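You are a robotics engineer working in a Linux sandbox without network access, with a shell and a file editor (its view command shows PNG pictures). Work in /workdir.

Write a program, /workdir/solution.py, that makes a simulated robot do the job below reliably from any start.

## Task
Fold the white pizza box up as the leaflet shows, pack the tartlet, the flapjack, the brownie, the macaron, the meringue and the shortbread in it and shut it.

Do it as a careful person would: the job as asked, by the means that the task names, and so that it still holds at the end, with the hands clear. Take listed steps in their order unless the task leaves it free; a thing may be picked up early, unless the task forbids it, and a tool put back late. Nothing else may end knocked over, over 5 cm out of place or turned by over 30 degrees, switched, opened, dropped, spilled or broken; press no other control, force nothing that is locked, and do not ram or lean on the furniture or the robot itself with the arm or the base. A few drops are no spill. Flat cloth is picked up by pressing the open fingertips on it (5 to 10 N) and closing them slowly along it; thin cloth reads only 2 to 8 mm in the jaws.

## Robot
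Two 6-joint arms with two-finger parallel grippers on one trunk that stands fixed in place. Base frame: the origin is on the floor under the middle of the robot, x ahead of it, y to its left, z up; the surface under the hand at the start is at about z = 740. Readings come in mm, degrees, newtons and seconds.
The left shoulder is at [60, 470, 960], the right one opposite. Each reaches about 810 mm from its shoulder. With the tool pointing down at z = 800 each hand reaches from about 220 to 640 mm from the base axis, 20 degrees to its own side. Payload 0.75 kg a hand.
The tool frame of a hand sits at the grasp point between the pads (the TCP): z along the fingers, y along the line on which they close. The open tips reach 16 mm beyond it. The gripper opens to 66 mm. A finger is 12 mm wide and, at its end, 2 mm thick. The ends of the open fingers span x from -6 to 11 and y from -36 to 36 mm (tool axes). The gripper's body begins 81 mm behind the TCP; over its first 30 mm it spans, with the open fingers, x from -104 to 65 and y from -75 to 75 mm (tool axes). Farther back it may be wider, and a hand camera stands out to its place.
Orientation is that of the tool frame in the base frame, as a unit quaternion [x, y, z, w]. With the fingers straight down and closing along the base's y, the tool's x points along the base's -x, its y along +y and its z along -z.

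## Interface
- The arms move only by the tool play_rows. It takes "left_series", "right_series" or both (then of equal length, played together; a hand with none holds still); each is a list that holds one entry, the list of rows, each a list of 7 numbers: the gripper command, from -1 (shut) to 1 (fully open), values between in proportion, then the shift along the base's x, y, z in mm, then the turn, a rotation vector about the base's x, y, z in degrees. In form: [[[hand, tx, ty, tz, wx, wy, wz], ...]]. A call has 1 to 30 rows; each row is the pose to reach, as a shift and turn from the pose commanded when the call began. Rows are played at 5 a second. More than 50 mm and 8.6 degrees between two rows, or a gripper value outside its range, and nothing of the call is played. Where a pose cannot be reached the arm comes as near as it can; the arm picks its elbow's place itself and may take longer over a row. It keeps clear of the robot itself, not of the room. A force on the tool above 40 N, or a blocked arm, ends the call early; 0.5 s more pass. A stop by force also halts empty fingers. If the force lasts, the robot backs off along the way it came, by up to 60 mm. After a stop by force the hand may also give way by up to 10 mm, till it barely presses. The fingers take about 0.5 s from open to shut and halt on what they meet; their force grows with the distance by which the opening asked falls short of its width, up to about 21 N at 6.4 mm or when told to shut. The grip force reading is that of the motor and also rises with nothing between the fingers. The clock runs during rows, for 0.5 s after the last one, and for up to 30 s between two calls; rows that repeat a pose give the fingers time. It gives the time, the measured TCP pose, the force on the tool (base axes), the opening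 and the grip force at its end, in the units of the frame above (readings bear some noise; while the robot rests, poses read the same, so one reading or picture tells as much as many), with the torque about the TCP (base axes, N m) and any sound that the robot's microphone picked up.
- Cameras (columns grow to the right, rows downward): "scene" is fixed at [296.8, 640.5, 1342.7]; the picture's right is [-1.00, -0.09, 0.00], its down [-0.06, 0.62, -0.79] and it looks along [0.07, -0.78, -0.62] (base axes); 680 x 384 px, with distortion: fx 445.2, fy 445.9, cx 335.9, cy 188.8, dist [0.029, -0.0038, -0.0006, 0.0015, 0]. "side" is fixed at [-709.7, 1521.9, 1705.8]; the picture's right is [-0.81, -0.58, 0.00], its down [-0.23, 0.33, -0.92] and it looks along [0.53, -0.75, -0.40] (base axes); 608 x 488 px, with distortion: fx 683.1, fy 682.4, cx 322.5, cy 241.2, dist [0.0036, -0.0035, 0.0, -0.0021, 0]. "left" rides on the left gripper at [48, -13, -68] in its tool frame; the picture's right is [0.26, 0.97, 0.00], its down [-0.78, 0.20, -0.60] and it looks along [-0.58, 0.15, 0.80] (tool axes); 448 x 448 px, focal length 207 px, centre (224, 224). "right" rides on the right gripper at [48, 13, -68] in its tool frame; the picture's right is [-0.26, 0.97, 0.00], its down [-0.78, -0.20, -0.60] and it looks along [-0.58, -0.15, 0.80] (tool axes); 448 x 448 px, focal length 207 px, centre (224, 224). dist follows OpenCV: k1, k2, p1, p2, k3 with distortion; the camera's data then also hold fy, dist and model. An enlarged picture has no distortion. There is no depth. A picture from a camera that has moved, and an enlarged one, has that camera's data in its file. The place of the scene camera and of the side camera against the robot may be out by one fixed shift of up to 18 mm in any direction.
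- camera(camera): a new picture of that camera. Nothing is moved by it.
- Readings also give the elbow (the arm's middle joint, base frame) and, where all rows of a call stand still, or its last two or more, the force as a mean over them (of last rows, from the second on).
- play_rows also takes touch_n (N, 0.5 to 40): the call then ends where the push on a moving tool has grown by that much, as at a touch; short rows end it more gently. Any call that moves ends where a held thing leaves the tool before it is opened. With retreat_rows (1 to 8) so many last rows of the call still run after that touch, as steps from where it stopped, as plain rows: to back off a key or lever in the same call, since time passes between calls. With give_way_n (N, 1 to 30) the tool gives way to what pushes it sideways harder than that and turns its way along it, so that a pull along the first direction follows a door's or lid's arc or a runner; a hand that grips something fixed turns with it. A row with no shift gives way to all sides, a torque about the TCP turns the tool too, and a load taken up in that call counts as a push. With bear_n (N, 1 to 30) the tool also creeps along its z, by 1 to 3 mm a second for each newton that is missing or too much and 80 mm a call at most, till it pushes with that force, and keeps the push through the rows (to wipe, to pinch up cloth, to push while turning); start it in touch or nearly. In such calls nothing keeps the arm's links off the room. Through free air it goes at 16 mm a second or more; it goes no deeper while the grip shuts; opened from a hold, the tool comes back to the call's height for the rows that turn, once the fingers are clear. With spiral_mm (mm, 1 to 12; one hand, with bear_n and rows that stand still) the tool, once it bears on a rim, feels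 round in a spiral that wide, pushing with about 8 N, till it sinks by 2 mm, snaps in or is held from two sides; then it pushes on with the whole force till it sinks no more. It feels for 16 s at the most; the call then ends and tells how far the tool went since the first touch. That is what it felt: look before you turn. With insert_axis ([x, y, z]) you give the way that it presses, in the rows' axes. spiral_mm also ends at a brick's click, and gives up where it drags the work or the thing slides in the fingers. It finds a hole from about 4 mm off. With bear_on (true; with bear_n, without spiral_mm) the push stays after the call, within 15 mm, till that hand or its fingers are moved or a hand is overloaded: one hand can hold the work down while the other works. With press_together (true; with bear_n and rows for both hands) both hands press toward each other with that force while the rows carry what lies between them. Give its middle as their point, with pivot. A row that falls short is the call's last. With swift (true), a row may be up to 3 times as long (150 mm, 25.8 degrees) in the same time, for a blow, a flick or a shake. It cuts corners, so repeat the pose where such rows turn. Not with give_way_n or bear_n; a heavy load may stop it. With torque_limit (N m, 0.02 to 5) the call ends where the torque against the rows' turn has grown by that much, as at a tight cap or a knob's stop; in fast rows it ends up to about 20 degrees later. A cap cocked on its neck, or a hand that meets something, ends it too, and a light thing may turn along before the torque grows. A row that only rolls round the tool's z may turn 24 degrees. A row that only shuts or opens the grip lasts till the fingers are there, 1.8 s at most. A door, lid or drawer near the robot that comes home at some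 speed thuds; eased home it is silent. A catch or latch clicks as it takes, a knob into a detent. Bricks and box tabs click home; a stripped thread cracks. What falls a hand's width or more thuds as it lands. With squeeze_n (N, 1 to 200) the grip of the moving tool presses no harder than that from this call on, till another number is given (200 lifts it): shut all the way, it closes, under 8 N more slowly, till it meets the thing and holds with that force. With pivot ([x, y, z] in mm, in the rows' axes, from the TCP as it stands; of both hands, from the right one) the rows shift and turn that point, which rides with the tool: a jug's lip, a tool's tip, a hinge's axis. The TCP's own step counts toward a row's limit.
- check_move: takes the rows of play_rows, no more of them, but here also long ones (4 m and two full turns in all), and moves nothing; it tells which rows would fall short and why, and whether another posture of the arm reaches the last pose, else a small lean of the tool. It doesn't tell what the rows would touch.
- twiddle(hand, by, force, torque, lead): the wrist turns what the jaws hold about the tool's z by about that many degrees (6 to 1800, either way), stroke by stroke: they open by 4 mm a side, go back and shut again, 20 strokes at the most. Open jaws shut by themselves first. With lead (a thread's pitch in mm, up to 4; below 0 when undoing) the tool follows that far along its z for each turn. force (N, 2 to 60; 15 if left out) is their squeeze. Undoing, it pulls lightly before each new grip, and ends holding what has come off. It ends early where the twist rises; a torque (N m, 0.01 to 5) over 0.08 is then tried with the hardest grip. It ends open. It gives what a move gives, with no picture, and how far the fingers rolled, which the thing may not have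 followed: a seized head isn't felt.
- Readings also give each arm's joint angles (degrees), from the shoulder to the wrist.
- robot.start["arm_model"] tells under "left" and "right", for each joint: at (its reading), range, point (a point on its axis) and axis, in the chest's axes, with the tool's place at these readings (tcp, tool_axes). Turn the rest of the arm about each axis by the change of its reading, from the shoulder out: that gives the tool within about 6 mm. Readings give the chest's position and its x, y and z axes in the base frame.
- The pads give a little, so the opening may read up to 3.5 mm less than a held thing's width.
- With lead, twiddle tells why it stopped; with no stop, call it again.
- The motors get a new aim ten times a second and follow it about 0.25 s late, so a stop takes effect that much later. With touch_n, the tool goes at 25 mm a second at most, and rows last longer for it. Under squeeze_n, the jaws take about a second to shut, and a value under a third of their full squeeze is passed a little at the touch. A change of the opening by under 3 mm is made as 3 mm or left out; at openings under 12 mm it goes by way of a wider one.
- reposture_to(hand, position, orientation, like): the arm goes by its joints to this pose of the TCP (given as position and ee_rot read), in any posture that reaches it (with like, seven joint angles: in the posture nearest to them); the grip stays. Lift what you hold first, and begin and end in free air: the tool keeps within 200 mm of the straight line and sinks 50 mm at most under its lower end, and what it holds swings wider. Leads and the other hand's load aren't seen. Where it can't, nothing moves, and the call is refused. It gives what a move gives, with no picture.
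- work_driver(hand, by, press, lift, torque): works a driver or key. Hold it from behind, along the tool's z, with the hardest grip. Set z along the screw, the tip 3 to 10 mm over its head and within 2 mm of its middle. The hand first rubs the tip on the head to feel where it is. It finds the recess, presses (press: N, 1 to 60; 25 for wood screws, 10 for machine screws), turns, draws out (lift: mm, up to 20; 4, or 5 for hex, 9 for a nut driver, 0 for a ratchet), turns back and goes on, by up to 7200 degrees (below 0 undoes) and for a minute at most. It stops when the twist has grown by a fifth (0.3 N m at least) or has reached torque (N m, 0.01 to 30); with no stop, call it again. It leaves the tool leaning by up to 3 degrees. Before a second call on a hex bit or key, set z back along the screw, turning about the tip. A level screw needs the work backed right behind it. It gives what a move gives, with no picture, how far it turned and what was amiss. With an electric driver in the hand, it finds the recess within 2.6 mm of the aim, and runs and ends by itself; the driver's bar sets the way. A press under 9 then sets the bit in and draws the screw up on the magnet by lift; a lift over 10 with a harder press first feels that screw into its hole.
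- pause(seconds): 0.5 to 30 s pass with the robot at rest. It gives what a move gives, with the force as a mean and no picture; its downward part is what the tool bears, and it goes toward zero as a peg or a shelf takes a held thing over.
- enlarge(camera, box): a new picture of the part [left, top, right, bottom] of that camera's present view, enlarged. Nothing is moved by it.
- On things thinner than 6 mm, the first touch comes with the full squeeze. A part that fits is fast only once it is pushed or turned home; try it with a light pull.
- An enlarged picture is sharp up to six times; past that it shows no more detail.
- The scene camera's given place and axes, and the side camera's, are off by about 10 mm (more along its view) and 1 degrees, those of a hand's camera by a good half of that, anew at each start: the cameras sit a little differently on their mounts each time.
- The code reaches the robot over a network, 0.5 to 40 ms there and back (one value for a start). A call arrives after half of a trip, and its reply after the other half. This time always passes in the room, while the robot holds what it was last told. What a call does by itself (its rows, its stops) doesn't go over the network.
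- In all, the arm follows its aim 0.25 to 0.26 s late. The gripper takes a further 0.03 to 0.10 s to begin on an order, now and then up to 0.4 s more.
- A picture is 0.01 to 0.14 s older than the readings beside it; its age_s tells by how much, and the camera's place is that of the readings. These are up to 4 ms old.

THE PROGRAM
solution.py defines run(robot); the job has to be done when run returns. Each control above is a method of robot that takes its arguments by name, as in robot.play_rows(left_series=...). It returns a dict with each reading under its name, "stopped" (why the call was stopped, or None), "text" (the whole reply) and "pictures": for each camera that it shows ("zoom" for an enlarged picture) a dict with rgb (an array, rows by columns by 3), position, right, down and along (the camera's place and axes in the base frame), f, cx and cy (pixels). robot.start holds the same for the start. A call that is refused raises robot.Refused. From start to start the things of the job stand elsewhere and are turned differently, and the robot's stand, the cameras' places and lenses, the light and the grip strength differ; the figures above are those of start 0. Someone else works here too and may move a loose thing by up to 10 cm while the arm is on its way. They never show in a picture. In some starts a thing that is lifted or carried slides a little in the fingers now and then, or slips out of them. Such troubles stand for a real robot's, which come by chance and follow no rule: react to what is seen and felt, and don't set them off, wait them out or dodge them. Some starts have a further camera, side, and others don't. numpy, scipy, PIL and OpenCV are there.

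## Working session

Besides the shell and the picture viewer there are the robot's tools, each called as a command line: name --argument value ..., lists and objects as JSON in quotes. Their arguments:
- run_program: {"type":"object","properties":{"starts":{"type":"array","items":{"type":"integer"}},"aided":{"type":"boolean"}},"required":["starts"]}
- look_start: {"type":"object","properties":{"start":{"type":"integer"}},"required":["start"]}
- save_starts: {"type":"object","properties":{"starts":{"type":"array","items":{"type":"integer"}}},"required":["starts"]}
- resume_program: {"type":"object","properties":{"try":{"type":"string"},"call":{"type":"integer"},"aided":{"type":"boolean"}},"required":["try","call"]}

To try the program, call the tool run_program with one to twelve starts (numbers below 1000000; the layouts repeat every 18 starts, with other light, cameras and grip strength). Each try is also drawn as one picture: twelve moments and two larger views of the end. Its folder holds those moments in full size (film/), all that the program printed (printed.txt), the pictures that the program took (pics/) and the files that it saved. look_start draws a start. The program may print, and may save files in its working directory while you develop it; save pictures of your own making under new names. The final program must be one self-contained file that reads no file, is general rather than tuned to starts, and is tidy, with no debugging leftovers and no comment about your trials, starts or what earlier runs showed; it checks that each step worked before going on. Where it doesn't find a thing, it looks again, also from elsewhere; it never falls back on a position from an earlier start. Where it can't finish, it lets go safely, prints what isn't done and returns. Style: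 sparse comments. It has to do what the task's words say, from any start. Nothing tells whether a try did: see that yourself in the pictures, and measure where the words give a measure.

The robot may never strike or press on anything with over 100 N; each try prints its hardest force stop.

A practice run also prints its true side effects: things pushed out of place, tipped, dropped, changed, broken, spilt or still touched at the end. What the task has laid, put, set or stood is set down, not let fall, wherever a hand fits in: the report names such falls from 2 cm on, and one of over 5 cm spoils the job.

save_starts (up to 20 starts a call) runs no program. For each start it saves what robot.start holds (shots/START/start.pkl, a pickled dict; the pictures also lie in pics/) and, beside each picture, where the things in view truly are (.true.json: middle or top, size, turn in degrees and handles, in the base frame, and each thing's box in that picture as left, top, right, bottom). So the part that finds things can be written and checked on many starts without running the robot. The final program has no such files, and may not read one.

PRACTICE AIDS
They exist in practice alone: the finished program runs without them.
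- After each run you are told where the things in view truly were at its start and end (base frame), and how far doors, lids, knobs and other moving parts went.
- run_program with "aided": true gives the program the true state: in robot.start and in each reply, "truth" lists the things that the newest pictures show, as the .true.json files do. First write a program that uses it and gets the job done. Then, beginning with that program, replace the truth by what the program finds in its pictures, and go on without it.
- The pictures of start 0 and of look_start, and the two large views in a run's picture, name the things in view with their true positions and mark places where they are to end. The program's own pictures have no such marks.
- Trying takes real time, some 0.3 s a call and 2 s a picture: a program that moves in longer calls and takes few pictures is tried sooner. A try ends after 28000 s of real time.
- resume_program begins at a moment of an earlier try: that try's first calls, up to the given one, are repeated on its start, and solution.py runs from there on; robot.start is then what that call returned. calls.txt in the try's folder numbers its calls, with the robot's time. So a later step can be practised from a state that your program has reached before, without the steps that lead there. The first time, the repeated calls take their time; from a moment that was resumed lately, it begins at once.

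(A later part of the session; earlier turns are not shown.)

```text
truly, at the end (base frame, mm): white pizza box middle [346.0, -30.0, 741.0], turned 168.0 degrees; tartlet middle [386.0, -69.0, 752.0], turned -155.0 degrees; white pizza box inside top [345.0, -32.0, 743.0], turned 168.0 degrees; flapjack middle [314.0, -81.0, 752.0], turned -102.0 degrees; brownie middle [314.0, 34.0, 753.0], turned 161.0 degrees; macaron middle [400.0, 10.0, 753.0], turned -167.0 degrees; meringue middle [300.0, -15.0, 753.0], turned -110.0 degrees; shortbread middle [357.0, -16.0, 751.0], turned -102.0 degrees; white pizza box wall top middle [367.0, 71.0, 790.0], turned to 80.8 degrees (shut 90.0, open 0.0); white pizza box right front ear middle [296.0, 86.0, 766.0], turned to 89.6 degrees (shut 90.0, open 0.0); white pizza box front wall middle [368.0, 74.0, 766.0], turned to 89.5 degrees (shut 90.0, open 0.0); white pizza box inner wall middle [366.0, 67.0, 767.0], turned to 98.2 degrees (shut 90.0, open 0.0); small baking tray middle [490.0, 171.0, 744.0], turned -118.0 degrees; white pizza box lid flap middle [365.0, 63.0, 763.0], turned to 85.4 degrees (shut 90.0, open 0.0); white pizza box left front ear middle [438.0, 56.0, 766.0], turned to 89.6 degrees (shut 90.0, open 0.0); white pizza box right side middle [246.0, -9.0, 766.0], turned to 89.6 degrees (shut 90.0, open 0.0)
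truly, parts that move: white pizza box front wall turns from 90 (shut) to 0 (open) degrees: -0 at the start, -0 to 91 on the way, 89.5 at the end; white pizza box wall top turns from 90 (shut) to 0 (open) degrees: 0 at the start, -0.2 to 97.1 on the way, 80.8 at the end; white pizza box inner wall turns from 90 (shut) to 0 (open) degrees: 0 at the start, -0.1 to 111.5 on the way, 98.2 at the end; white pizza box right front ear turns from 90 (shut) to 0 (open) degrees: -0 at the start, -22.7 to 143.4 on the way, 89.6 at the end; white pizza box right side turns from 90 (shut) to 0 (open) degrees: 0 at the start, 0 to 146.2 on the way, 89.6 at the end; white pizza box left front ear turns from 90 (shut) to 0 (open) degrees: -0 at the start, -17.6 to 139.3 on the way, 89.6 at the end; white pizza box left side turns from 90 (shut) to 0 (open) degrees: 0 at the start, 0 to 144 on the way, 88.7 at the end; white pizza box back wall turns from 90 (shut) to 0 (open) degrees: -0 at the start, -0.3 to 90.5 on the way, 87.5 at the end
#1003 end {'front': 89.5, 'rim': 80.8, 'inner': 98.2, 'nfea': 89.6, 'nwa': 89.6, 'ffea': 89.6, 'fwa': 88.7, 'back': 87.5, 'nbea': 89.5, 'fbea': 89.5, 'lid': 94.3, 'nwi': 94.8, 'fwi': 98.3, 'flap': 85.4}

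start 127: the program ran to its end; ended at 1504 s after 1020 calls; force stops 0; side effects: none; picture: runs/101_start127/film.png
truly, at the start (base frame, mm): white pizza box middle [383.0, -206.0, 741.0], turned 178.0 degrees; tartlet middle [324.0, 184.0, 753.0], turned -59.0 degrees; white pizza box inside top [383.0, -207.0, 743.0], turned 178.0 degrees; flapjack middle [361.0, 111.0, 753.0], turned 25.0 degrees; brownie middle [400.0, 223.0, 754.0], turned -68.0 degrees; macaron middle [438.0, 150.0, 754.0], turned -56.0 degrees; meringue middle [476.0, 263.0, 754.0], turned 30.0 degrees; shortbread middle [514.0, 190.0, 752.0], turned 23.0 degrees; small baking tray middle [419.0, 187.0, 744.0], turned -63.0 degrees; white pizza box right front ear middle [263.0, -69.0, 741.0], turned to -0.0 degrees (shut 90.0, open 0.0); white pizza box front wall middle [388.0, -75.0, 741.0], turned to -0.0 degrees (shut 90.0, open 0.0); white pizza box wall top middle [389.0, -48.0, 741.0], turned to 0.0 degrees (shut 90.0, open 0.0); white pizza box right side middle [258.0, -201.0, 741.0], turned to 0.0 degrees (shut 90.0, open 0.0); white pizza box inner wall middle [390.0, -21.0, 741.0], turned to 0.0 degrees (shut 90.0, open 0.0); white pizza box left front ear middle [513.0, -78.0, 741.0], turned to -0.0 degrees (shut 90.0, open 0.0); white pizza box right back ear middle [253.0, -331.0, 741.0], turned to 0.0 degrees (shut 90.0, open 0.0)
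truly, at the end (base frame, mm): white pizza box middle [334.0, -70.0, 741.0], turned -179.0 degrees; tartlet middle [383.0, -99.0, 752.0], turned -57.0 degrees; white pizza box inside top [334.0, -72.0, 743.0], turned -179.0 degrees; flapjack middle [313.0, -125.0, 752.0], turned -89.0 degrees; brownie middle [289.0, -15.0, 753.0], turned -89.0 degrees; macaron middle [378.0, -11.0, 753.0], turned -99.0 degrees; meringue middle [285.0, -69.0, 753.0], turned -28.0 degrees; shortbread middle [334.0, -52.0, 751.0], turned -89.0 degrees; small baking tray middle [419.0, 187.0, 744.0], turned -63.0 degrees; white pizza box wall top middle [331.0, 33.0, 790.0], turned to 80.1 degrees (shut 90.0, open 0.0); white pizza box front wall middle [331.0, 36.0, 766.0], turned to 89.5 degrees (shut 90.0, open 0.0); white pizza box inner wall middle [331.0, 29.0, 767.0], turned to 98.9 degrees (shut 90.0, open 0.0); white pizza box right front ear middle [259.0, 31.0, 766.0], turned to 89.6 degrees (shut 90.0, open 0.0); white pizza box lid flap middle [331.0, 25.0, 763.0], turned to 85.4 degrees (shut 90.0, open 0.0); white pizza box left front ear middle [403.0, 35.0, 766.0], turned to 89.6 degrees (shut 90.0, open 0.0); white pizza box back wall middle [336.0, -178.0, 766.0], turned to 87.5 degrees (shut 90.0, open 0.0)
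truly, parts that move: white pizza box right front ear turns from 90 (shut) to 0 (open) degrees: -0 at the start, -25.5 to 144.5 on the way, 89.6 at the end; white pizza box front wall turns from 90 (shut) to 0 (open) degrees: -0 at the start, -0 to 91.1 on the way, 89.5 at the end; white pizza box wall top turns from 90 (shut) to 0 (open) degrees: 0 at the start, -0.1 to 98.4 on the way, 80.1 at the end; white pizza box right side turns from 90 (shut) to 0 (open) degrees: 0 at the start, 0 to 147.1 on the way, 89.6 at the end; white pizza box inner wall turns from 90 (shut) to 0 (open) degrees: 0 at the start, -0.1 to 110.4 on the way, 98.9 at the end; white pizza box left front ear turns from 90 (shut) to 0 (open) degrees: -0 at the start, -21.6 to 143.1 on the way, 89.6 at the end; white pizza box right back ear turns from 90 (shut) to 0 (open) degrees: 0 at the start, -25.8 to 156.2 on the way, 89.4 at the end; white pizza box back wall turns from 90 (shut) to 0 (open) degrees: -0 at the start, -0.3 to 90.5 on the way, 87.5 at the end
#1020 end {'nfea': 89.6, 'front': 89.5, 'rim': 80.1, 'nwa': 89.6, 'inner': 98.9, 'ffea': 89.6, 'nbea': 89.4, 'back': 87.5, 'lid': 94.3, 'fbea': 89.5, 'nwi': 96.6, 'fwa': 88.7, 'fwi': 97.2, 'flap': 85.4}

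start 129: the program ran to its end; ended at 1563 s after 1078 calls; force stops 1, the hardest at 40 N; side effects: none; picture: runs/101_start129/film.png
truly, at the start (base frame, mm): white pizza box middle [457.0, -161.0, 741.0], turned 172.0 degrees; tartlet middle [670.0, 144.0, 753.0], turned 84.0 degrees; white pizza box inside top [457.0, -162.0, 743.0], turned 172.0 degrees; flapjack middle [684.0, 225.0, 753.0], turned 168.0 degrees; brownie middle [586.0, 159.0, 754.0], turned 75.0 degrees; macaron middle [599.0, 240.0, 754.0], turned 87.0 degrees; meringue middle [501.0, 173.0, 754.0], turned 173.0 degrees; shortbread middle [515.0, 254.0, 752.0], turned 166.0 degrees; white pizza box right side middle [333.0, -143.0, 741.0], turned to 0.0 degrees (shut 90.0, open 0.0); white pizza box right front ear middle [351.0, -12.0, 741.0], turned to -0.0 degrees (shut 90.0, open 0.0); white pizza box front wall middle [475.0, -31.0, 741.0], turned to -0.0 degrees (shut 90.0, open 0.0); white pizza box wall top middle [479.0, -4.0, 741.0], turned to 0.0 degrees (shut 90.0, open 0.0); white pizza box right back ear middle [315.0, -272.0, 741.0], turned to 0.0 degrees (shut 90.0, open 0.0); white pizza box back wall middle [439.0, -290.0, 741.0], turned to -0.0 degrees (shut 90.0, open 0.0); white pizza box inner wall middle [483.0, 22.0, 741.0], turned to 0.0 degrees (shut 90.0, open 0.0); small baking tray middle [593.0, 199.0, 744.0], turned 80.0 degrees
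truly, at the end (base frame, mm): white pizza box middle [356.0, -14.0, 741.0], turned 168.0 degrees; tartlet middle [394.0, -49.0, 752.0], turned 42.0 degrees; white pizza box inside top [356.0, -16.0, 743.0], turned 168.0 degrees; flapjack middle [322.0, -57.0, 752.0], turned 76.0 degrees; brownie middle [323.0, 47.0, 753.0], turned -12.0 degrees; macaron middle [412.0, 34.0, 753.0], turned 17.0 degrees; meringue middle [307.0, -3.0, 753.0], turned 107.0 degrees; shortbread middle [363.0, -2.0, 751.0], turned 78.0 degrees; white pizza box wall top middle [378.0, 87.0, 790.0], turned to 83.0 degrees (shut 90.0, open 0.0); white pizza box right front ear middle [307.0, 102.0, 766.0], turned to 89.6 degrees (shut 90.0, open 0.0); white pizza box front wall middle [378.0, 90.0, 766.0], turned to 89.4 degrees (shut 90.0, open 0.0); white pizza box inner wall middle [377.0, 83.0, 767.0], turned to 96.1 degrees (shut 90.0, open 0.0); white pizza box lid flap middle [376.0, 79.0, 763.0], turned to 85.5 degrees (shut 90.0, open 0.0); white pizza box left front ear middle [448.0, 72.0, 766.0], turned to 89.6 degrees (shut 90.0, open 0.0); white pizza box right side middle [257.0, 7.0, 766.0], turned to 89.6 degrees (shut 90.0, open 0.0); white pizza box right lid wing middle [262.0, 1.0, 767.0], turned to 93.9 degrees (shut 90.0, open 0.0)
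truly, parts that move: white pizza box right side turns from 90 (shut) to 0 (open) degrees: 0 at the start, 0 to 150 on the way, 89.6 at the end; white pizza box right front ear turns from 90 (shut) to 0 (open) degrees: -0 at the start, -33.8 to 149.5 on the way, 89.6 at the end; white pizza box front wall turns from 90 (shut) to 0 (open) degrees: -0 at the start, -0 to 90.5 on the way, 89.4 at the end; white pizza box wall top turns from 90 (shut) to 0 (open) degrees: 0 at the start, -0.1 to 97 on the way, 83 at the end; white pizza box right back ear turns from 90 (shut) to 0 (open) degrees: 0 at the start, -34.4 to 166.3 on the way, 90.3 at the end; white pizza box back wall turns from 90 (shut) to 0 (open) degrees: -0 at the start, -0.3 to 90.5 on the way, 87.5 at the end; white pizza box inner wall turns from 90 (shut) to 0 (open) degrees: 0 at the start, -0.1 to 110.4 on the way, 96.1 at the end; white pizza box left side turns from 90 (shut) to 0 (open) degrees: 0 at the start, 0 to 144.2 on the way, 89.6 at the end
#1078 end {'nwa': 89.6, 'nfea': 89.6, 'front': 89.4, 'rim': 83.0, 'nbea': 90.3, 'back': 87.5, 'inner': 96.1, 'fwa': 89.6, 'lid': 94.3, 'nwi': 93.9, 'fbea': 89.4, 'fwi': 98.7, 'ffea': 89.6, 'flap': 85.5}

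start 130: the program ran to its end; ended at 1692 s after 1164 calls; force stops 1, the hardest at 40 N; side effects: none; picture: runs/101_start130/film.png
truly, at the start (base frame, mm): white pizza box middle [428.0, -202.0, 741.0], turned -169.0 degrees; tartlet middle [379.0, 247.0, 753.0], turned -175.0 degrees; white pizza box inside top [429.0, -204.0, 743.0], turned -169.0 degrees; flapjack middle [297.0, 246.0, 753.0], turned -91.0 degrees; brownie middle [379.0, 161.0, 754.0], turned 176.0 degrees; macaron middle [297.0, 160.0, 754.0], turned -172.0 degrees; meringue middle [380.0, 75.0, 754.0], turned -86.0 degrees; shortbread middle [298.0, 74.0, 752.0], turned -93.0 degrees; small baking tray middle [338.0, 160.0, 744.0], turned -179.0 degrees; white pizza box right front ear middle [281.0, -95.0, 741.0], turned to -0.0 degrees (shut 90.0, open 0.0); white pizza box wall top middle [399.0, -47.0, 741.0], turned to 0.0 degrees (shut 90.0, open 0.0); white pizza box front wall middle [404.0, -74.0, 741.0], turned to -0.0 degrees (shut 90.0, open 0.0); white pizza box inner wall middle [394.0, -20.0, 741.0], turned to 0.0 degrees (shut 90.0, open 0.0); white pizza box right side middle [305.0, -225.0, 741.0], turned to 0.0 degrees (shut 90.0, open 0.0); white pizza box left front ear middle [527.0, -49.0, 741.0], turned to -0.0 degrees (shut 90.0, open 0.0); white pizza box right back ear middle [329.0, -353.0, 741.0], turned to 0.0 degrees (shut 90.0, open 0.0)
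truly, at the end (base frame, mm): white pizza box middle [319.0, -113.0, 741.0], turned 175.0 degrees; tartlet middle [362.0, -146.0, 752.0], turned 177.0 degrees; white pizza box inside top [319.0, -115.0, 743.0], turned 175.0 degrees; flapjack middle [292.0, -158.0, 752.0], turned -95.0 degrees; brownie middle [280.0, -50.0, 753.0], turned 84.0 degrees; macaron middle [367.0, -62.0, 753.0], turned 140.0 degrees; meringue middle [272.0, -104.0, 753.0], turned -129.0 degrees; shortbread middle [329.0, -100.0, 751.0], turned -96.0 degrees; small baking tray middle [338.0, 160.0, 744.0], turned -179.0 degrees; white pizza box back wall middle [309.0, -221.0, 766.0], turned to 87.5 degrees (shut 90.0, open 0.0); white pizza box left back ear middle [384.0, -223.0, 766.0], turned to 89.4 degrees (shut 90.0, open 0.0); white pizza box right back ear middle [235.0, -210.0, 766.0], turned to 89.6 degrees (shut 90.0, open 0.0); white pizza box wall top middle [328.0, -10.0, 790.0], turned to 79.9 degrees (shut 90.0, open 0.0); white pizza box right front ear middle [256.0, -4.0, 766.0], turned to 89.6 degrees (shut 90.0, open 0.0); white pizza box front wall middle [328.0, -7.0, 766.0], turned to 89.5 degrees (shut 90.0, open 0.0)
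truly, parts that move: white pizza box right front ear turns from 90 (shut) to 0 (open) degrees: -0 at the start, -17.1 to 140.2 on the way, 89.6 at the end; white pizza box wall top turns from 90 (shut) to 0 (open) degrees: 0 at the start, -0.1 to 81.9 on the way, 79.9 at the end; white pizza box front wall turns from 90 (shut) to 0 (open) degrees: -0 at the start, -0 to 92.1 on the way, 89.5 at the end; white pizza box inner wall turns from 90 (shut) to 0 (open) degrees: 0 at the start, -0.1 to 113.5 on the way, 99.1 at the end; white pizza box right side turns from 90 (shut) to 0 (open) degrees: 0 at the start, 0 to 142.3 on the way, 88.7 at the end; white pizza box left front ear turns from 90 (shut) to 0 (open) degrees: -0 at the start, -21 to 143.2 on the way, 89.6 at the end; white pizza box right back ear turns from 90 (shut) to 0 (open) degrees: 0 at the start, -17 to 163.2 on the way, 89.6 at the end; white pizza box back wall turns from 90 (shut) to 0 (open) degrees: -0 at the start, -0.2 to 90.7 on the way, 87.5 at the end
#1164 end {'nfea': 89.6, 'rim': 79.9, 'front': 89.5, 'inner': 99.1, 'nwa': 88.7, 'ffea': 89.6, 'nbea': 89.6, 'back': 87.5, 'lid': 93.9, 'nwi': 94.1, 'fbea': 89.4, 'fwa': 89.2, 'flap': 85.9, 'fwi': 96.5}

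start 132: the program ran to its end; ended at 1815 s after 1238 calls; force stops 0; side effects: none; picture: runs/101_start132/film.png
truly, at the start (base frame, mm): white pizza box middle [337.0, -252.0, 741.0], turned -171.0 degrees; tartlet middle [569.0, 24.0, 753.0], turned 81.0 degrees; white pizza box inside top [338.0, -254.0, 743.0], turned -171.0 degrees; flapjack middle [587.0, 104.0, 753.0], turned 165.0 degrees; brownie middle [485.0, 43.0, 754.0], turned 72.0 degrees; macaron middle [503.0, 123.0, 754.0], turned 84.0 degrees; meringue middle [401.0, 62.0, 754.0], turned 170.0 degrees; shortbread middle [419.0, 142.0, 752.0], turned 163.0 degrees; white pizza box front wall middle [317.0, -123.0, 741.0], turned to -0.0 degrees (shut 90.0, open 0.0); white pizza box wall top middle [313.0, -96.0, 741.0], turned to 0.0 degrees (shut 90.0, open 0.0); white pizza box inner wall middle [309.0, -69.0, 741.0], turned to 0.0 degrees (shut 90.0, open 0.0); white pizza box left front ear middle [441.0, -102.0, 741.0], turned to -0.0 degrees (shut 90.0, open 0.0); white pizza box right front ear middle [193.0, -140.0, 741.0], turned to -0.0 degrees (shut 90.0, open 0.0); small baking tray middle [494.0, 83.0, 744.0], turned 77.0 degrees; white pizza box left side middle [461.0, -233.0, 741.0], turned to 0.0 degrees (shut 90.0, open 0.0); white pizza box right side middle [213.0, -271.0, 741.0], turned to 0.0 degrees (shut 90.0, open 0.0)
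truly, at the end (base frame, mm): white pizza box middle [353.0, -122.0, 741.0], turned 169.0 degrees; tartlet middle [396.0, -163.0, 752.0], turned 52.0 degrees; white pizza box inside top [353.0, -124.0, 743.0], turned 169.0 degrees; flapjack middle [323.0, -170.0, 752.0], turned 80.0 degrees; brownie middle [321.0, -63.0, 753.0], turned -11.0 degrees; macaron middle [408.0, -80.0, 753.0], turned 29.0 degrees; meringue middle [309.0, -113.0, 753.0], turned 129.0 degrees; shortbread middle [366.0, -114.0, 751.0], turned 79.0 degrees; white pizza box back wall middle [332.0, -228.0, 766.0], turned to 87.5 degrees (shut 90.0, open 0.0); white pizza box left back ear middle [406.0, -239.0, 766.0], turned to 89.4 degrees (shut 90.0, open 0.0); white pizza box right back ear middle [260.0, -209.0, 765.0], turned to 89.5 degrees (shut 90.0, open 0.0); box leaflet middle [643.0, -337.0, 873.0], turned -96.0 degrees; small baking tray middle [494.0, 83.0, 744.0], turned 77.0 degrees; white pizza box right front ear middle [303.0, -7.0, 765.0], turned to 89.6 degrees (shut 90.0, open 0.0); white pizza box wall top middle [374.0, -21.0, 790.0], turned to 84.2 degrees (shut 90.0, open 0.0)
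truly, parts that move: white pizza box front wall turns from 90 (shut) to 0 (open) degrees: -0 at the start, -0 to 91.6 on the way, 89.4 at the end; white pizza box wall top turns from 90 (shut) to 0 (open) degrees: 0 at the start, -0.1 to 97.4 on the way, 84.2 at the end; white pizza box inner wall turns from 90 (shut) to 0 (open) degrees: 0 at the start, 0 to 110.4 on the way, 94.9 at the end; white pizza box left front ear turns from 90 (shut) to 0 (open) degrees: -0 at the start, -15.5 to 143.3 on the way, 89.6 at the end; white pizza box right front ear turns from 90 (shut) to 0 (open) degrees: -0 at the start, -37.6 to 139.5 on the way, 89.6 at the end; white pizza box left side turns from 90 (shut) to 0 (open) degrees: 0 at the start, 0 to 143.1 on the way, 89.2 at the end; white pizza box right side turns from 90 (shut) to 0 (open) degrees: 0 at the start, 0 to 151 on the way, 90.9 at the end; white pizza box back wall turns from 90 (shut) to 0 (open) degrees: -0 at the start, -0.6 to 90.5 on the way, 87.5 at the end
#1238 end {'front': 89.4, 'rim': 84.2, 'inner': 94.9, 'ffea': 89.6, 'nfea': 89.6, 'fwa': 89.2, 'nwa': 90.9, 'back': 87.5, 'nbea': 89.5, 'lid': 94.3, 'fbea': 89.4, 'nwi': 93.8, 'fwi': 95.9, 'flap': 85.4}

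start 133: the program ran to its end; ended at 1661 s after 1145 calls; force stops 5, the hardest at 45 N; side effects: none; picture: runs/101_start133/film.png
truly, at the start (base frame, mm): white pizza box middle [376.0, -209.0, 741.0], turned -160.0 degrees; tartlet middle [419.0, 268.0, 753.0], turned -154.0 degrees; white pizza box inside top [377.0, -210.0, 743.0], turned -160.0 degrees; flapjack middle [343.0, 237.0, 753.0], turned -70.0 degrees; brownie middle [452.0, 188.0, 754.0], turned -163.0 degrees; macaron middle [376.0, 157.0, 754.0], turned -151.0 degrees; meringue middle [484.0, 109.0, 754.0], turned -65.0 degrees; shortbread middle [409.0, 78.0, 752.0], turned -72.0 degrees; white pizza box front wall middle [332.0, -86.0, 741.0], turned to -0.0 degrees (shut 90.0, open 0.0); white pizza box wall top middle [323.0, -60.0, 741.0], turned to -0.0 degrees (shut 90.0, open 0.0); white pizza box inner wall middle [314.0, -35.0, 741.0], turned to -0.0 degrees (shut 90.0, open 0.0); small baking tray middle [414.0, 173.0, 744.0], turned -158.0 degrees; white pizza box left front ear middle [450.0, -42.0, 741.0], turned to 0.0 degrees (shut 90.0, open 0.0); white pizza box right front ear middle [214.0, -126.0, 742.0], turned to -0.0 degrees (shut 90.0, open 0.0); white pizza box left side middle [495.0, -166.0, 741.0], turned to 0.0 degrees (shut 90.0, open 0.0); white pizza box right side middle [258.0, -251.0, 741.0], turned to -0.0 degrees (shut 90.0, open 0.0)
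truly, at the end (base frame, mm): white pizza box middle [347.0, -119.0, 741.0], turned 167.0 degrees; tartlet middle [387.0, -158.0, 752.0], turned 137.0 degrees; white pizza box inside top [347.0, -121.0, 743.0], turned 167.0 degrees; flapjack middle [311.0, -166.0, 752.0], turned -102.0 degrees; brownie middle [315.0, -54.0, 753.0], turned 167.0 degrees; macaron middle [400.0, -77.0, 753.0], turned 154.0 degrees; meringue middle [299.0, -100.0, 753.0], turned -133.0 degrees; shortbread middle [359.0, -111.0, 751.0], turned -103.0 degrees; small baking tray middle [419.0, 178.0, 744.0], turned -155.0 degrees; white pizza box back wall middle [323.0, -224.0, 766.0], turned to 87.5 degrees (shut 90.0, open 0.0); white pizza box left back ear middle [397.0, -237.0, 766.0], turned to 89.5 degrees (shut 90.0, open 0.0); white pizza box right back ear middle [251.0, -204.0, 766.0], turned to 89.4 degrees (shut 90.0, open 0.0); white pizza box right front ear middle [299.0, -2.0, 766.0], turned to 89.6 degrees (shut 90.0, open 0.0); white pizza box wall top middle [370.0, -18.0, 790.0], turned to 78.1 degrees (shut 90.0, open 0.0)
truly, parts that move: white pizza box front wall turns from 90 (shut) to 0 (open) degrees: -0 at the start, -0 to 91.5 on the way, 89.5 at the end; white pizza box wall top turns from 90 (shut) to 0 (open) degrees: -0 at the start, -0 to 80.5 on the way, 78.1 at the end; white pizza box inner wall turns from 90 (shut) to 0 (open) degrees: -0 at the start, -1.6 to 122 on the way, 100.8 at the end; white pizza box left front ear turns from 90 (shut) to 0 (open) degrees: 0 at the start, -18.1 to 137.3 on the way, 89.6 at the end; white pizza box right front ear turns from 90 (shut) to 0 (open) degrees: -0 at the start, -41.4 to 141.3 on the way, 89.6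 at the end; white pizza box left side turns from 90 (shut) to 0 (open) degrees: 0 at the start, 0 to 144.2 on the way, 89.1 at the end; white pizza box right side turns from 90 (shut) to 0 (open) degrees: -0 at the start, -0 to 152.1 on the way, 89.5 at the end; white pizza box back wall turns from 90 (shut) to 0 (open) degrees: 0 at the start, -0.5 to 90.7 on the way, 87.5 at the end
#1145 end {'front': 89.5, 'rim': 78.1, 'inner': 100.8, 'ffea': 89.6, 'nfea': 89.6, 'fwa': 89.1, 'nwa': 89.5, 'back': 87.5, 'nbea': 89.4, 'lid': 94.3, 'fbea': 89.5, 'nwi': 95.4, 'fwi': 97.0, 'flap': 85.4}

start 137: the program ran to its end; ended at 1666 s after 1160 calls; force stops 1, the hardest at 40 N; side effects: none; picture: runs/101_start137/film.png
truly, at the start (base frame, mm): white pizza box middle [422.0, -127.0, 741.0], turned -170.0 degrees; tartlet middle [344.0, 218.0, 753.0], turned -16.0 degrees; white pizza box inside top [422.0, -129.0, 743.0], turned -170.0 degrees; flapjack middle [421.0, 189.0, 753.0], turned 68.0 degrees; brownie middle [375.0, 299.0, 754.0], turned -25.0 degrees; macaron middle [451.0, 270.0, 754.0], turned -13.0 degrees; meringue middle [405.0, 379.0, 754.0], turned 73.0 degrees; shortbread middle [481.0, 350.0, 752.0], turned 66.0 degrees; white pizza box right front ear middle [276.0, -18.0, 741.0], turned to -0.0 degrees (shut 90.0, open 0.0); white pizza box front wall middle [400.0, 2.0, 741.0], turned to -0.0 degrees (shut 90.0, open 0.0); white pizza box wall top middle [395.0, 29.0, 741.0], turned to 0.0 degrees (shut 90.0, open 0.0); white pizza box right side middle [298.0, -148.0, 741.0], turned to 0.0 degrees (shut 90.0, open 0.0); small baking tray middle [413.0, 284.0, 744.0], turned -20.0 degrees; white pizza box inner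 wall middle [391.0, 55.0, 741.0], turned to 0.0 degrees (shut 90.0, open 0.0); white pizza box left front ear middle [524.0, 24.0, 741.0], turned to -0.0 degrees (shut 90.0, open 0.0); white pizza box right back ear middle [320.0, -277.0, 741.0], turned to 0.0 degrees (shut 90.0, open 0.0)
truly, at the end (base frame, mm): white pizza box middle [353.0, -12.0, 741.0], turned 178.0 degrees; tartlet middle [399.0, -44.0, 752.0], turned -32.0 degrees; white pizza box inside top [353.0, -14.0, 743.0], turned 178.0 degrees; flapjack middle [327.0, -65.0, 752.0], turned 88.0 degrees; brownie middle [312.0, 43.0, 753.0], turned -89.0 degrees; macaron middle [402.0, 35.0, 753.0], turned -74.0 degrees; meringue middle [307.0, -10.0, 753.0], turned -18.0 degrees; shortbread middle [363.0, 2.0, 751.0], turned -92.0 degrees; small baking tray middle [413.0, 284.0, 744.0], turned -20.0 degrees; white pizza box wall top middle [356.0, 91.0, 790.0], turned to 82.1 degrees (shut 90.0, open 0.0); white pizza box right front ear middle [284.0, 93.0, 766.0], turned to 89.6 degrees (shut 90.0, open 0.0); white pizza box front wall middle [357.0, 94.0, 766.0], turned to 89.5 degrees (shut 90.0, open 0.0); white pizza box inner wall middle [356.0, 87.0, 767.0], turned to 97.0 degrees (shut 90.0, open 0.0); white pizza box lid flap middle [356.0, 83.0, 763.0], turned to 85.4 degrees (shut 90.0, open 0.0); white pizza box left front ear middle [429.0, 89.0, 766.0], turned to 89.6 degrees (shut 90.0, open 0.0); white pizza box lid middle [353.0, -19.0, 786.0], turned to 94.3 degrees (shut 90.0, open 0.0)
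truly, parts that move: white pizza box right front ear turns from 90 (shut) to 0 (open) degrees: -0 at the start, -24.9 to 153.5 on the way, 89.6 at the end; white pizza box front wall turns from 90 (shut) to 0 (open) degrees: -0 at the start, -0 to 91.3 on the way, 89.5 at the end; white pizza box wall top turns from 90 (shut) to 0 (open) degrees: 0 at the start, -0.1 to 91.3 on the way, 82.1 at the end; white pizza box right side turns from 90 (shut) to 0 (open) degrees: 0 at the start, 0 to 147.1 on the way, 89.6 at the end; white pizza box inner wall turns from 90 (shut) to 0 (open) degrees: 0 at the start, 0 to 110.4 on the way, 97 at the end; white pizza box left front ear turns from 90 (shut) to 0 (open) degrees: -0 at the start, -23.2 to 143.8 on the way, 89.6 at the end; white pizza box right back ear turns from 90 (shut) to 0 (open) degrees: 0 at the start, -25.3 to 151.5 on the way, 89.4 at the end; white pizza box back wall turns from 90 (shut) to 0 (open) degrees: -0 at the start, -0.6 to 90.5 on the way, 87.5 at the end
#1160 end {'nfea': 89.6, 'front': 89.5, 'rim': 82.1, 'nwa': 89.6, 'inner': 97.0, 'ffea': 89.6, 'nbea': 89.4, 'back': 87.5, 'lid': 94.3, 'nwi': 94.0, 'fbea': 89.4, 'fwa': 89.6, 'fwi': 96.8, 'flap': 85.4}
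```

```bash
cd /workdir; cat lg.py | head -30; python3 lg.py 101_start118 'crease the wings' | cut -c1-170 | head -90
```

```text
"""python3 lg.py RUN from-regex [to-regex] [-s]: the log in short; -s keeps sightings (truth only)"""
import sys,re
a=[x for x in sys.argv[1:] if x[0]!='-']; L=open(f'/workdir/runs/{a[0]}/log.txt').read().split('\n')
i=next((k for k,l in enumerate(L) if re.search(a[1],l)),len(L)) if len(a)>1 else 0
j=next((k for k,l in enumerate(L) if k>i and re.search(a[2],l)),len(L)) if len(a)>2 else len(L)
n=0
for l in L[i:j]:
    if not l.startswith('#'): continue
    w=l.split()
    if len(w)>2 and w[2] in('see','BLIND') and '-a' not in sys.argv:
        n+=1
        if n>1 or '-s' not in sys.argv: continue
    else: n=0
    print(re.sub(' +',' ',l)[:150])
#734 1024s == crease the wings and the flap 18:59
#735 1025s MOVE [ 305. -186. 157.] -> [ 312. -228. 166.] [ 320. -270. 174.] grip [-103. 0. 30.]
#751 1047s feel far wing level -1.1 skew 0.2
#762 1061s bite far wing tilt 15 w 0.0 x -48.6 extra 3
#774 1079s bite far wing tilt 23 w 0.0 x -32.8 extra 7
#776 1081s LOST right astray [ 407.6 -540.8 749.8] [ 348.4 -533.3 749.3] [-11.3 13.8 144. -3.8 3.5 -92.1] [-11.4 24.5 119.3 3.4 32. -99.6]
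#783 1088s MOVE [ 282. -252. 171.] -> [ 301. -261. 172.] [ 320. -270. 174.] grip [-103. 0. 30.]
#800 1113s bite far wing tilt 23 w 0.0 x -27.1 extra 4
#802 1115s LOST right astray [ 412.7 -550.2 749.8] [ 356. -539. 750.] [-11.6 14.4 143.2 -10. 2.6 -83.6] [-12.6 25.3 117.6 3.4 32.8 -98.5]
#809 1122s MOVE [ 304. -256. 169.] -> [ 322. -273. 169.] [ 340. -290. 169.] grip [-103. 55. 30.]
#825 1145s bite far wing tilt 23 w 0.0 x -21.6 extra 6
#837 1162s bite far wing tilt 23 w 0.0 x -0.4 extra 11
#842 1168s MOVE [ 327. -262. 166.] -> [ 324. -266. 170.] [ 320. -270. 174.] grip [-103. 0. 30.]
#860 1194s bite far wing tilt 35 w 0.0 x -10.5 extra 5
#862 1198s LOST right astray [ 432.8 -554.2 749.8] [ 462.1 -554. 760.8] [ -15. 36.9 93.2 10.3 58.5 -110.6] [ -12.6 27.8 112.7 3.3 35.3 -101.1]
#876 1215s bite far wing tilt 23 w 0.0 x -28.5 extra 4
#878 1217s LOST right astray [ 410.3 -544.2 749.8] [ 356.8 -533.9 749.9] [-10.3 14.4 143. -13.3 3.2 -79.4] [-11.8 24.9 118.5 3.4 32.4 -97.8]
#885 1224s MOVE [ 301. -251. 170.] -> [ 321. -270. 170.] [ 340. -290. 170.] grip [-103. 55. 30.]
#901 1249s bite far wing tilt 23 w 0.0 x -19.5 extra 5
#913 1265s bite far wing tilt 23 w 0.0 x 2.1 extra 9
#923 1278s feel far wing level 1.4 skew 3.8
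#931 1286s bite far wing tilt 1 w 20.4 x -0.9 extra 14
#943 1302s bite far wing tilt 22 w 0.0 x -12.3 extra 10
#948 1309s MOVE [ 320. -249. 162.] -> [ 320. -259. 168.] [ 320. -270. 174.] grip [-103. 0. 30.]
#965 1333s bite far wing tilt 23 w 0.2 x -18.0 extra 12
#980 1352s bite far wing tilt 23 w 0.0 x -15.0 extra 14
#985 1359s MOVE [ 305. -278. 169.] -> [ 323. -284. 169.] [ 340. -290. 169.] grip [-103. 55. 30.]
#987 1364s LOST right astray [ 396.6 -350.5 770. ] [ 408.1 -355.4 778.6] [ 14.3 21.6 116.2 13.3 38.5 -77.6] [ 19.8 21.6 118.2 2.9 36. -62.4]
#993 1370s MOVE [ 306. -278. 169.] -> [ 323. -284. 169.] [ 340. -290. 169.] grip [ 0. -10. 2.8]
#1002 1382s MOVE [ 325. -283. 167.] -> [ 322. -277. 170.] [ 320. -270. 174.] grip [-103. 0. 30.]
#1019 1408s bite far wing tilt 23 w 0.0 x -36.3 extra 13
#1021 1411s LOST right astray [ 411.8 -553.7 754.3] [ 382.4 -545.1 757.4] [ -13.7 14.9 142.2 76.7 -2.3 -170.7] [-13.5 23.1 120.7 4.2 28.4 -99.8]
#1034 1427s bite far wing tilt 9 w 0.0 x -27.6 extra 10
#1044 1443s bite far wing tilt 10 w 0.0 x -26.6 extra 11
#1055 1459s bite far wing tilt 10 w 0.0 x -30.4 extra 10
#1066 1475s bite far wing tilt 10 w 0.0 x -25.7 extra 10
#1077 1490s bite far wing tilt 10 w 0.0 x -29.9 extra 10
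#1087 1506s bite far wing tilt 10 w 0.0 x -32.6 extra 12
#1092 1513s EXC Traceback (most recent call last):
```

```bash
cd /workdir; python3 lg.py 101_start110 'raise the back' | cut -c1-220 | head -90
```

```text
#919 1302s == raise the back wall and the lid 19:05
#920 1304s MOVE [ 388. -142. 208.] -> [ 384. -141. 203.] [ 380. -140. 198.] grip [103. 0. 30.]
#945 1348s lift_by_flap 
#956 1379s push_upright 
#963 1390s == pack the pastries 19:08
#973 1409s take tartlet True l w48.3 pick [654. 117.5 744. -30. 35. 0. ] true [651. 114. 753. 120.]
#984 1425s set_down tartlet put [ 426.2 -147. 742.8 -70.9 40. 0. ]
#987 1429s take flapjack False l w66.1 pick [607.2 178.2 744. 34. 40. 0. ] true [ 614. 186. 753. -156.]
#990 1432s locate flapjack [613. 193.5 24. ]
#999 1445s take flapjack True l w31.1 pick [614.8 195.2 744. 24. 35. 0. ] true [ 613. 187. 753. -156.]
#1010 1462s set_down flapjack put [ 364.9 -181. 742.8 -70.9 40. 0. ]
#1019 1474s take brownie True l w37.4 pick [575.5 78.5 744. -48. 25. 0. ] true [577. 71. 754. 131.]
#1030 1489s set_down brownie put [ 320.4 -107.5 742.8 -70.9 20. 0. ]
#1033 1493s take macaron False l w65.5 pick [536.8 129.2 744. -30. 20. 0. ] true [537. 148. 754. 123.]
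#1036 1495s locate macaron [535. 153.5 0. ]
#1044 1506s take macaron True l w41.6 pick [535.8 153.2 744. -30. 20. 0. ] true [537. 148. 755. 123.]
#1055 1521s set_down macaron put [406.4 -80.8 742.8 -70.9 20. 0. ]
#1058 1524s take meringue False l w66.1 pick [514.2 10.8 744. -60. 25. 0. ] true [ 496. 36. 754. -151.]
#1061 1526s locate meringue [496. 40. 0.]
#1070 1538s take meringue True l w41.3 pick [497.8 39.2 744. -45. 25. 0. ] true [ 495. 36. 755. -151.]
#1081 1552s set_down meringue put [ 379.4 -122. 742.8 -85.9 25. 0. ]
#1084 1556s take shortbread False l w66.1 pick [465.8 79.8 744. 32. 30. 0. ] true [ 460. 110. 752. -158.]
#1087 1560s locate shortbread [459. 115.5 22. ]
#1095 1572s take shortbread True l w25.5 pick [459.2 117.2 744. 24. 30. 0. ] true [ 461. 109. 752. -158.]
#1106 1586s set_down shortbread put [ 321.3 -183.4 742.8 -70.9 30. 0. ]
#1109 1589s check_packed {'ta': ([-45, 20, -199], [-3.0, -4.0, 12.0, 80.0]), 'fl': ([28, 24, -90], [-2.0, -4.0, 12.0, 108.0]), 'br': ([47, -56, -190],
#1109 1589s == shut the lid 19:14
#1110 1590s MOVE [ 381. -144. 199.] -> [ 400. -187. 199.] [ 420. -230. 199.] grip [103. 0. 30.]
#1136 1634s lower 
#1151 1652s tuck [ 2.2 -148.3 107.7]
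#1157 1671s press_home 
#1173 1692s lower 
#1174 1694s STOP row 5 (right hand): the force on the tool passed its limit 
#1197 1724s lower 
#1198 1725s STOP row 4 (right hand): the force on the tool passed its limit 
#1221 1757s lower 
#1222 1758s STOP row 6 (right hand): the force on the tool passed its limit 
#1245 1790s lower 
#1246 1791s STOP row 5 (right hand): the force on the tool passed its limit 
#1257 1804s EXC Traceback (most recent call last):
```

```bash
cd /workdir; python3 lg.py 101_start110 '== shut' -a | cut -c1-170 | head -60; ls runs/101_start110/pics | tail -30 | tr '\n' ' '; cat runs/101_start110/printed.txt | tail -3; python3 lg.py 101_start118 'crease the wings' -a | grep -v bite | cut -c1-170 | head -50
```

```text
#1109 1589s == shut the lid 19:14
#1110 1590s MOVE [ 381. -144. 199.] -> [ 400. -187. 199.] [ 420. -230. 199.] grip [103. 0. 30.]
#1123 1612s see l 419 -227 200 d3 0.75/182* lid 11(11)
#1136 1634s lower 
#1139 1637s see l 419 -227 200 d0 0.90/164 lid 72(70)
#1151 1652s tuck [ 2.2 -148.3 107.7]
#1157 1671s press_home 
#1161 1675s see l 422 -235 199 d9 0.85/180* back 50(86) lid 54(58) flap 77(64)
#1173 1692s lower 
#1174 1694s STOP row 5 (right hand): the force on the tool passed its limit 
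#1185 1706s see l 419 -231 200 d5 0.85/192* back 54(57) lid 50(57) flap 83(64)
#1197 1724s lower 
#1198 1725s STOP row 4 (right hand): the force on the tool passed its limit 
#1209 1738s see l 420 -230 200 d1 0.79/189* back 53(58) lid 53(57) flap 80(64)
#1221 1757s lower 
#1222 1758s STOP row 6 (right hand): the force on the tool passed its limit 
#1233 1771s see l 420 -228 201 d2 0.78/229* back 53(58) lid 55(57) flap 83(64)
#1245 1790s lower 
#1246 1791s STOP row 5 (right hand): the force on the tool passed its limit 
#1257 1804s see l 421 -226 201 d2 0.76/217* back 56(59) lid 53(57) flap 78(64)
#1257 1804s EXC Traceback (most recent call last):
778_right.json 778_right.png 800_right.json 800_right.png 816_right.json 816_right.png 830_right.json 830_right.png 846_right.json 846_right.png 860_right.json 860_right.png 874_right.json 874_right.png 889_right.json 889_right.png 900_right.json 900_right.png 924_right.json 924_right.png 940_right.json 940_right.png 955_right.json 955_right.png 970_right.json 970_right.png 983_right.json 983_right.png 994_right.json 994_right.png     raise Failed('the lid would not stay shut')
<run_path>.Failed: the lid would not stay shut

#734 1024s == crease the wings and the flap 18:59
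#735 1025s MOVE [ 305. -186. 157.] -> [ 312. -228. 166.] [ 320. -270. 174.] grip [-103. 0. 30.]
#746 1042s see r 320 -261 173 d9 0.87/144
#751 1047s feel far wing level -1.1 skew 0.2
#767 1068s see r 304 -261 175 d17 0.83/169* fwi 15(1)?
#776 1081s LOST right astray [ 407.6 -540.8 749.8] [ 348.4 -533.3 749.3] [-11.3 13.8 144. -3.8 3.5 -92.1] [-11.4 24.5 119.3 3.4 32. -99.6]
#783 1088s see r 282 -252 171 d24 0.91/150 fwi 9(1)?
#783 1088s MOVE [ 282. -252. 171.] -> [ 301. -261. 172.] [ 320. -270. 174.] grip [-103. 0. 30.]
#793 1101s see r 321 -266 173 d4 0.83/175* fwi 14(1)?
#802 1115s LOST right astray [ 412.7 -550.2 749.8] [ 356. -539. 750.] [-11.6 14.4 143.2 -10. 2.6 -83.6] [-12.6 25.3 117.6 3.4 32.8 -98.5]
#809 1122s see r 304 -256 169 d20 0.91/151 fwi 9(0)?
#809 1122s MOVE [ 304. -256. 169.] -> [ 322. -273. 169.] [ 340. -290. 169.] grip [-103. 55. 30.]
#819 1135s see r 342 -284 168 d7 0.85/175 fwi 10(0)?
#830 1152s see r 335 -277 167 d10 0.85/168 fwi 13(0)?
#842 1168s see r 327 -262 166 d17 0.87/159 fwi 13(0)?
#842 1168s MOVE [ 327. -262. 166.] -> [ 324. -266. 170.] [ 320. -270. 174.] grip [-103. 0. 30.]
#852 1182s see r 328 -275 175 d9 0.84/186* fwi 12(0)?
#862 1198s LOST right astray [ 432.8 -554.2 749.8] [ 462.1 -554. 760.8] [ -15. 36.9 93.2 10.3 58.5 -110.6] [ -12.6 27.8 112.7 3.3 35.3 -101.1]
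#869 1204s see r 318 -261 173 d18 0.85/164 fwi 8(0)?
#878 1217s LOST right astray [ 410.3 -544.2 749.8] [ 356.8 -533.9 749.9] [-10.3 14.4 143. -13.3 3.2 -79.4] [-11.8 24.9 118.5 3.4 32.4 -97.8]
#885 1224s see r 301 -251 170 d19 0.89/152 fwi 7(1)?
#885 1224s MOVE [ 301. -251. 170.] -> [ 321. -270. 170.] [ 340. -290. 170.] grip [-103. 55. 30.]
#895 1238s see r 342 -286 168 d5 0.86/166* fwi 9(1)?
#906 1255s see r 337 -279 168 d8 0.88/170 fwi 8(0)?
#918 1272s see r 333 -267 167 d13 0.80/158* fwi 4(0)?
#923 1278s feel far wing level 1.4 skew 3.8
#936 1292s see r 333 -266 166 d1 0.88/163 fwi 7(0)
#948 1309s see r 320 -249 162 d21 0.88/140 fwi 8(0)?
#948 1309s MOVE [ 320. -249. 162.] -> [ 320. -259. 168.] [ 320. -270. 174.] grip [-103. 0. 30.]
#958 1323s see r 330 -282 175 d16 0.86/166 fwi 11(0)?
#970 1340s see r 313 -279 173 d18 0.82/149* fwi 10(0)?
#973 1343s see r 314 -279 173 d1 0.88/170 fwi 10(0)?
#985 1359s see r 305 -278 169 d9 0.86/142 fwi 10(0)?
#985 1359s MOVE [ 305. -278. 169.] -> [ 323. -284. 169.] [ 340. -290. 169.] grip [-103. 55. 30.]
#987 1364s LOST right astray [ 396.6 -350.5 770. ] [ 408.1 -355.4 778.6] [ 14.3 21.6 116.2 13.3 38.5 -77.6] [ 19.8 21.6 118.2 2.9 36. -62.4]
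#993 1370s see r 306 -278 169 d36 0.88/159 fwi 8(0)?
#993 1370s MOVE [ 306. -278. 169.] -> [ 323. -284. 169.] [ 340. -290. 169.] grip [ 0. -10. 2.8]
#1002 1382s see r 325 -283 167 d17 0.83/153* fwi 11(0)?
#1002 1382s MOVE [ 325. -283. 167.] -> [ 322. -277. 170.] [ 320. -270. 174.] grip [-103. 0. 30.]
#1012 1397s see r 321 -269 173 d2 0.83/177* fwi 17(0)
#1021 1411s LOST right astray [ 411.8 -553.7 754.3] [ 382.4 -545.1 757.4] [ -13.7 14.9 142.2 76.7 -2.3 -170.7] [-13.5 23.1 120.7 4.2 28.4 -99.8]
#1028 1418s see r 314 -264 171 d9 0.85/164 fwi 12(0)?
#1039 1434s see r 315 -264 172 d2 0.82/166* fwi 17(0)?
#1049 1450s see r 320 -264 173 d5 0.84/161 fwi 9(0)?
#1060 1466s see r 320 -264 173 d0 0.85/175 fwi 12(0)?
#1071 1482s see r 323 -264 174 d3 0.86/153 fwi 7(0)?
#1082 1497s see r 320 -264 174 d3 0.82/171* fwi 15(0)?
#1092 1513s see r 318 -262 174 d3 0.83/159* fwi 8(0)?
#1092 1513s EXC Traceback (most recent call last):
```

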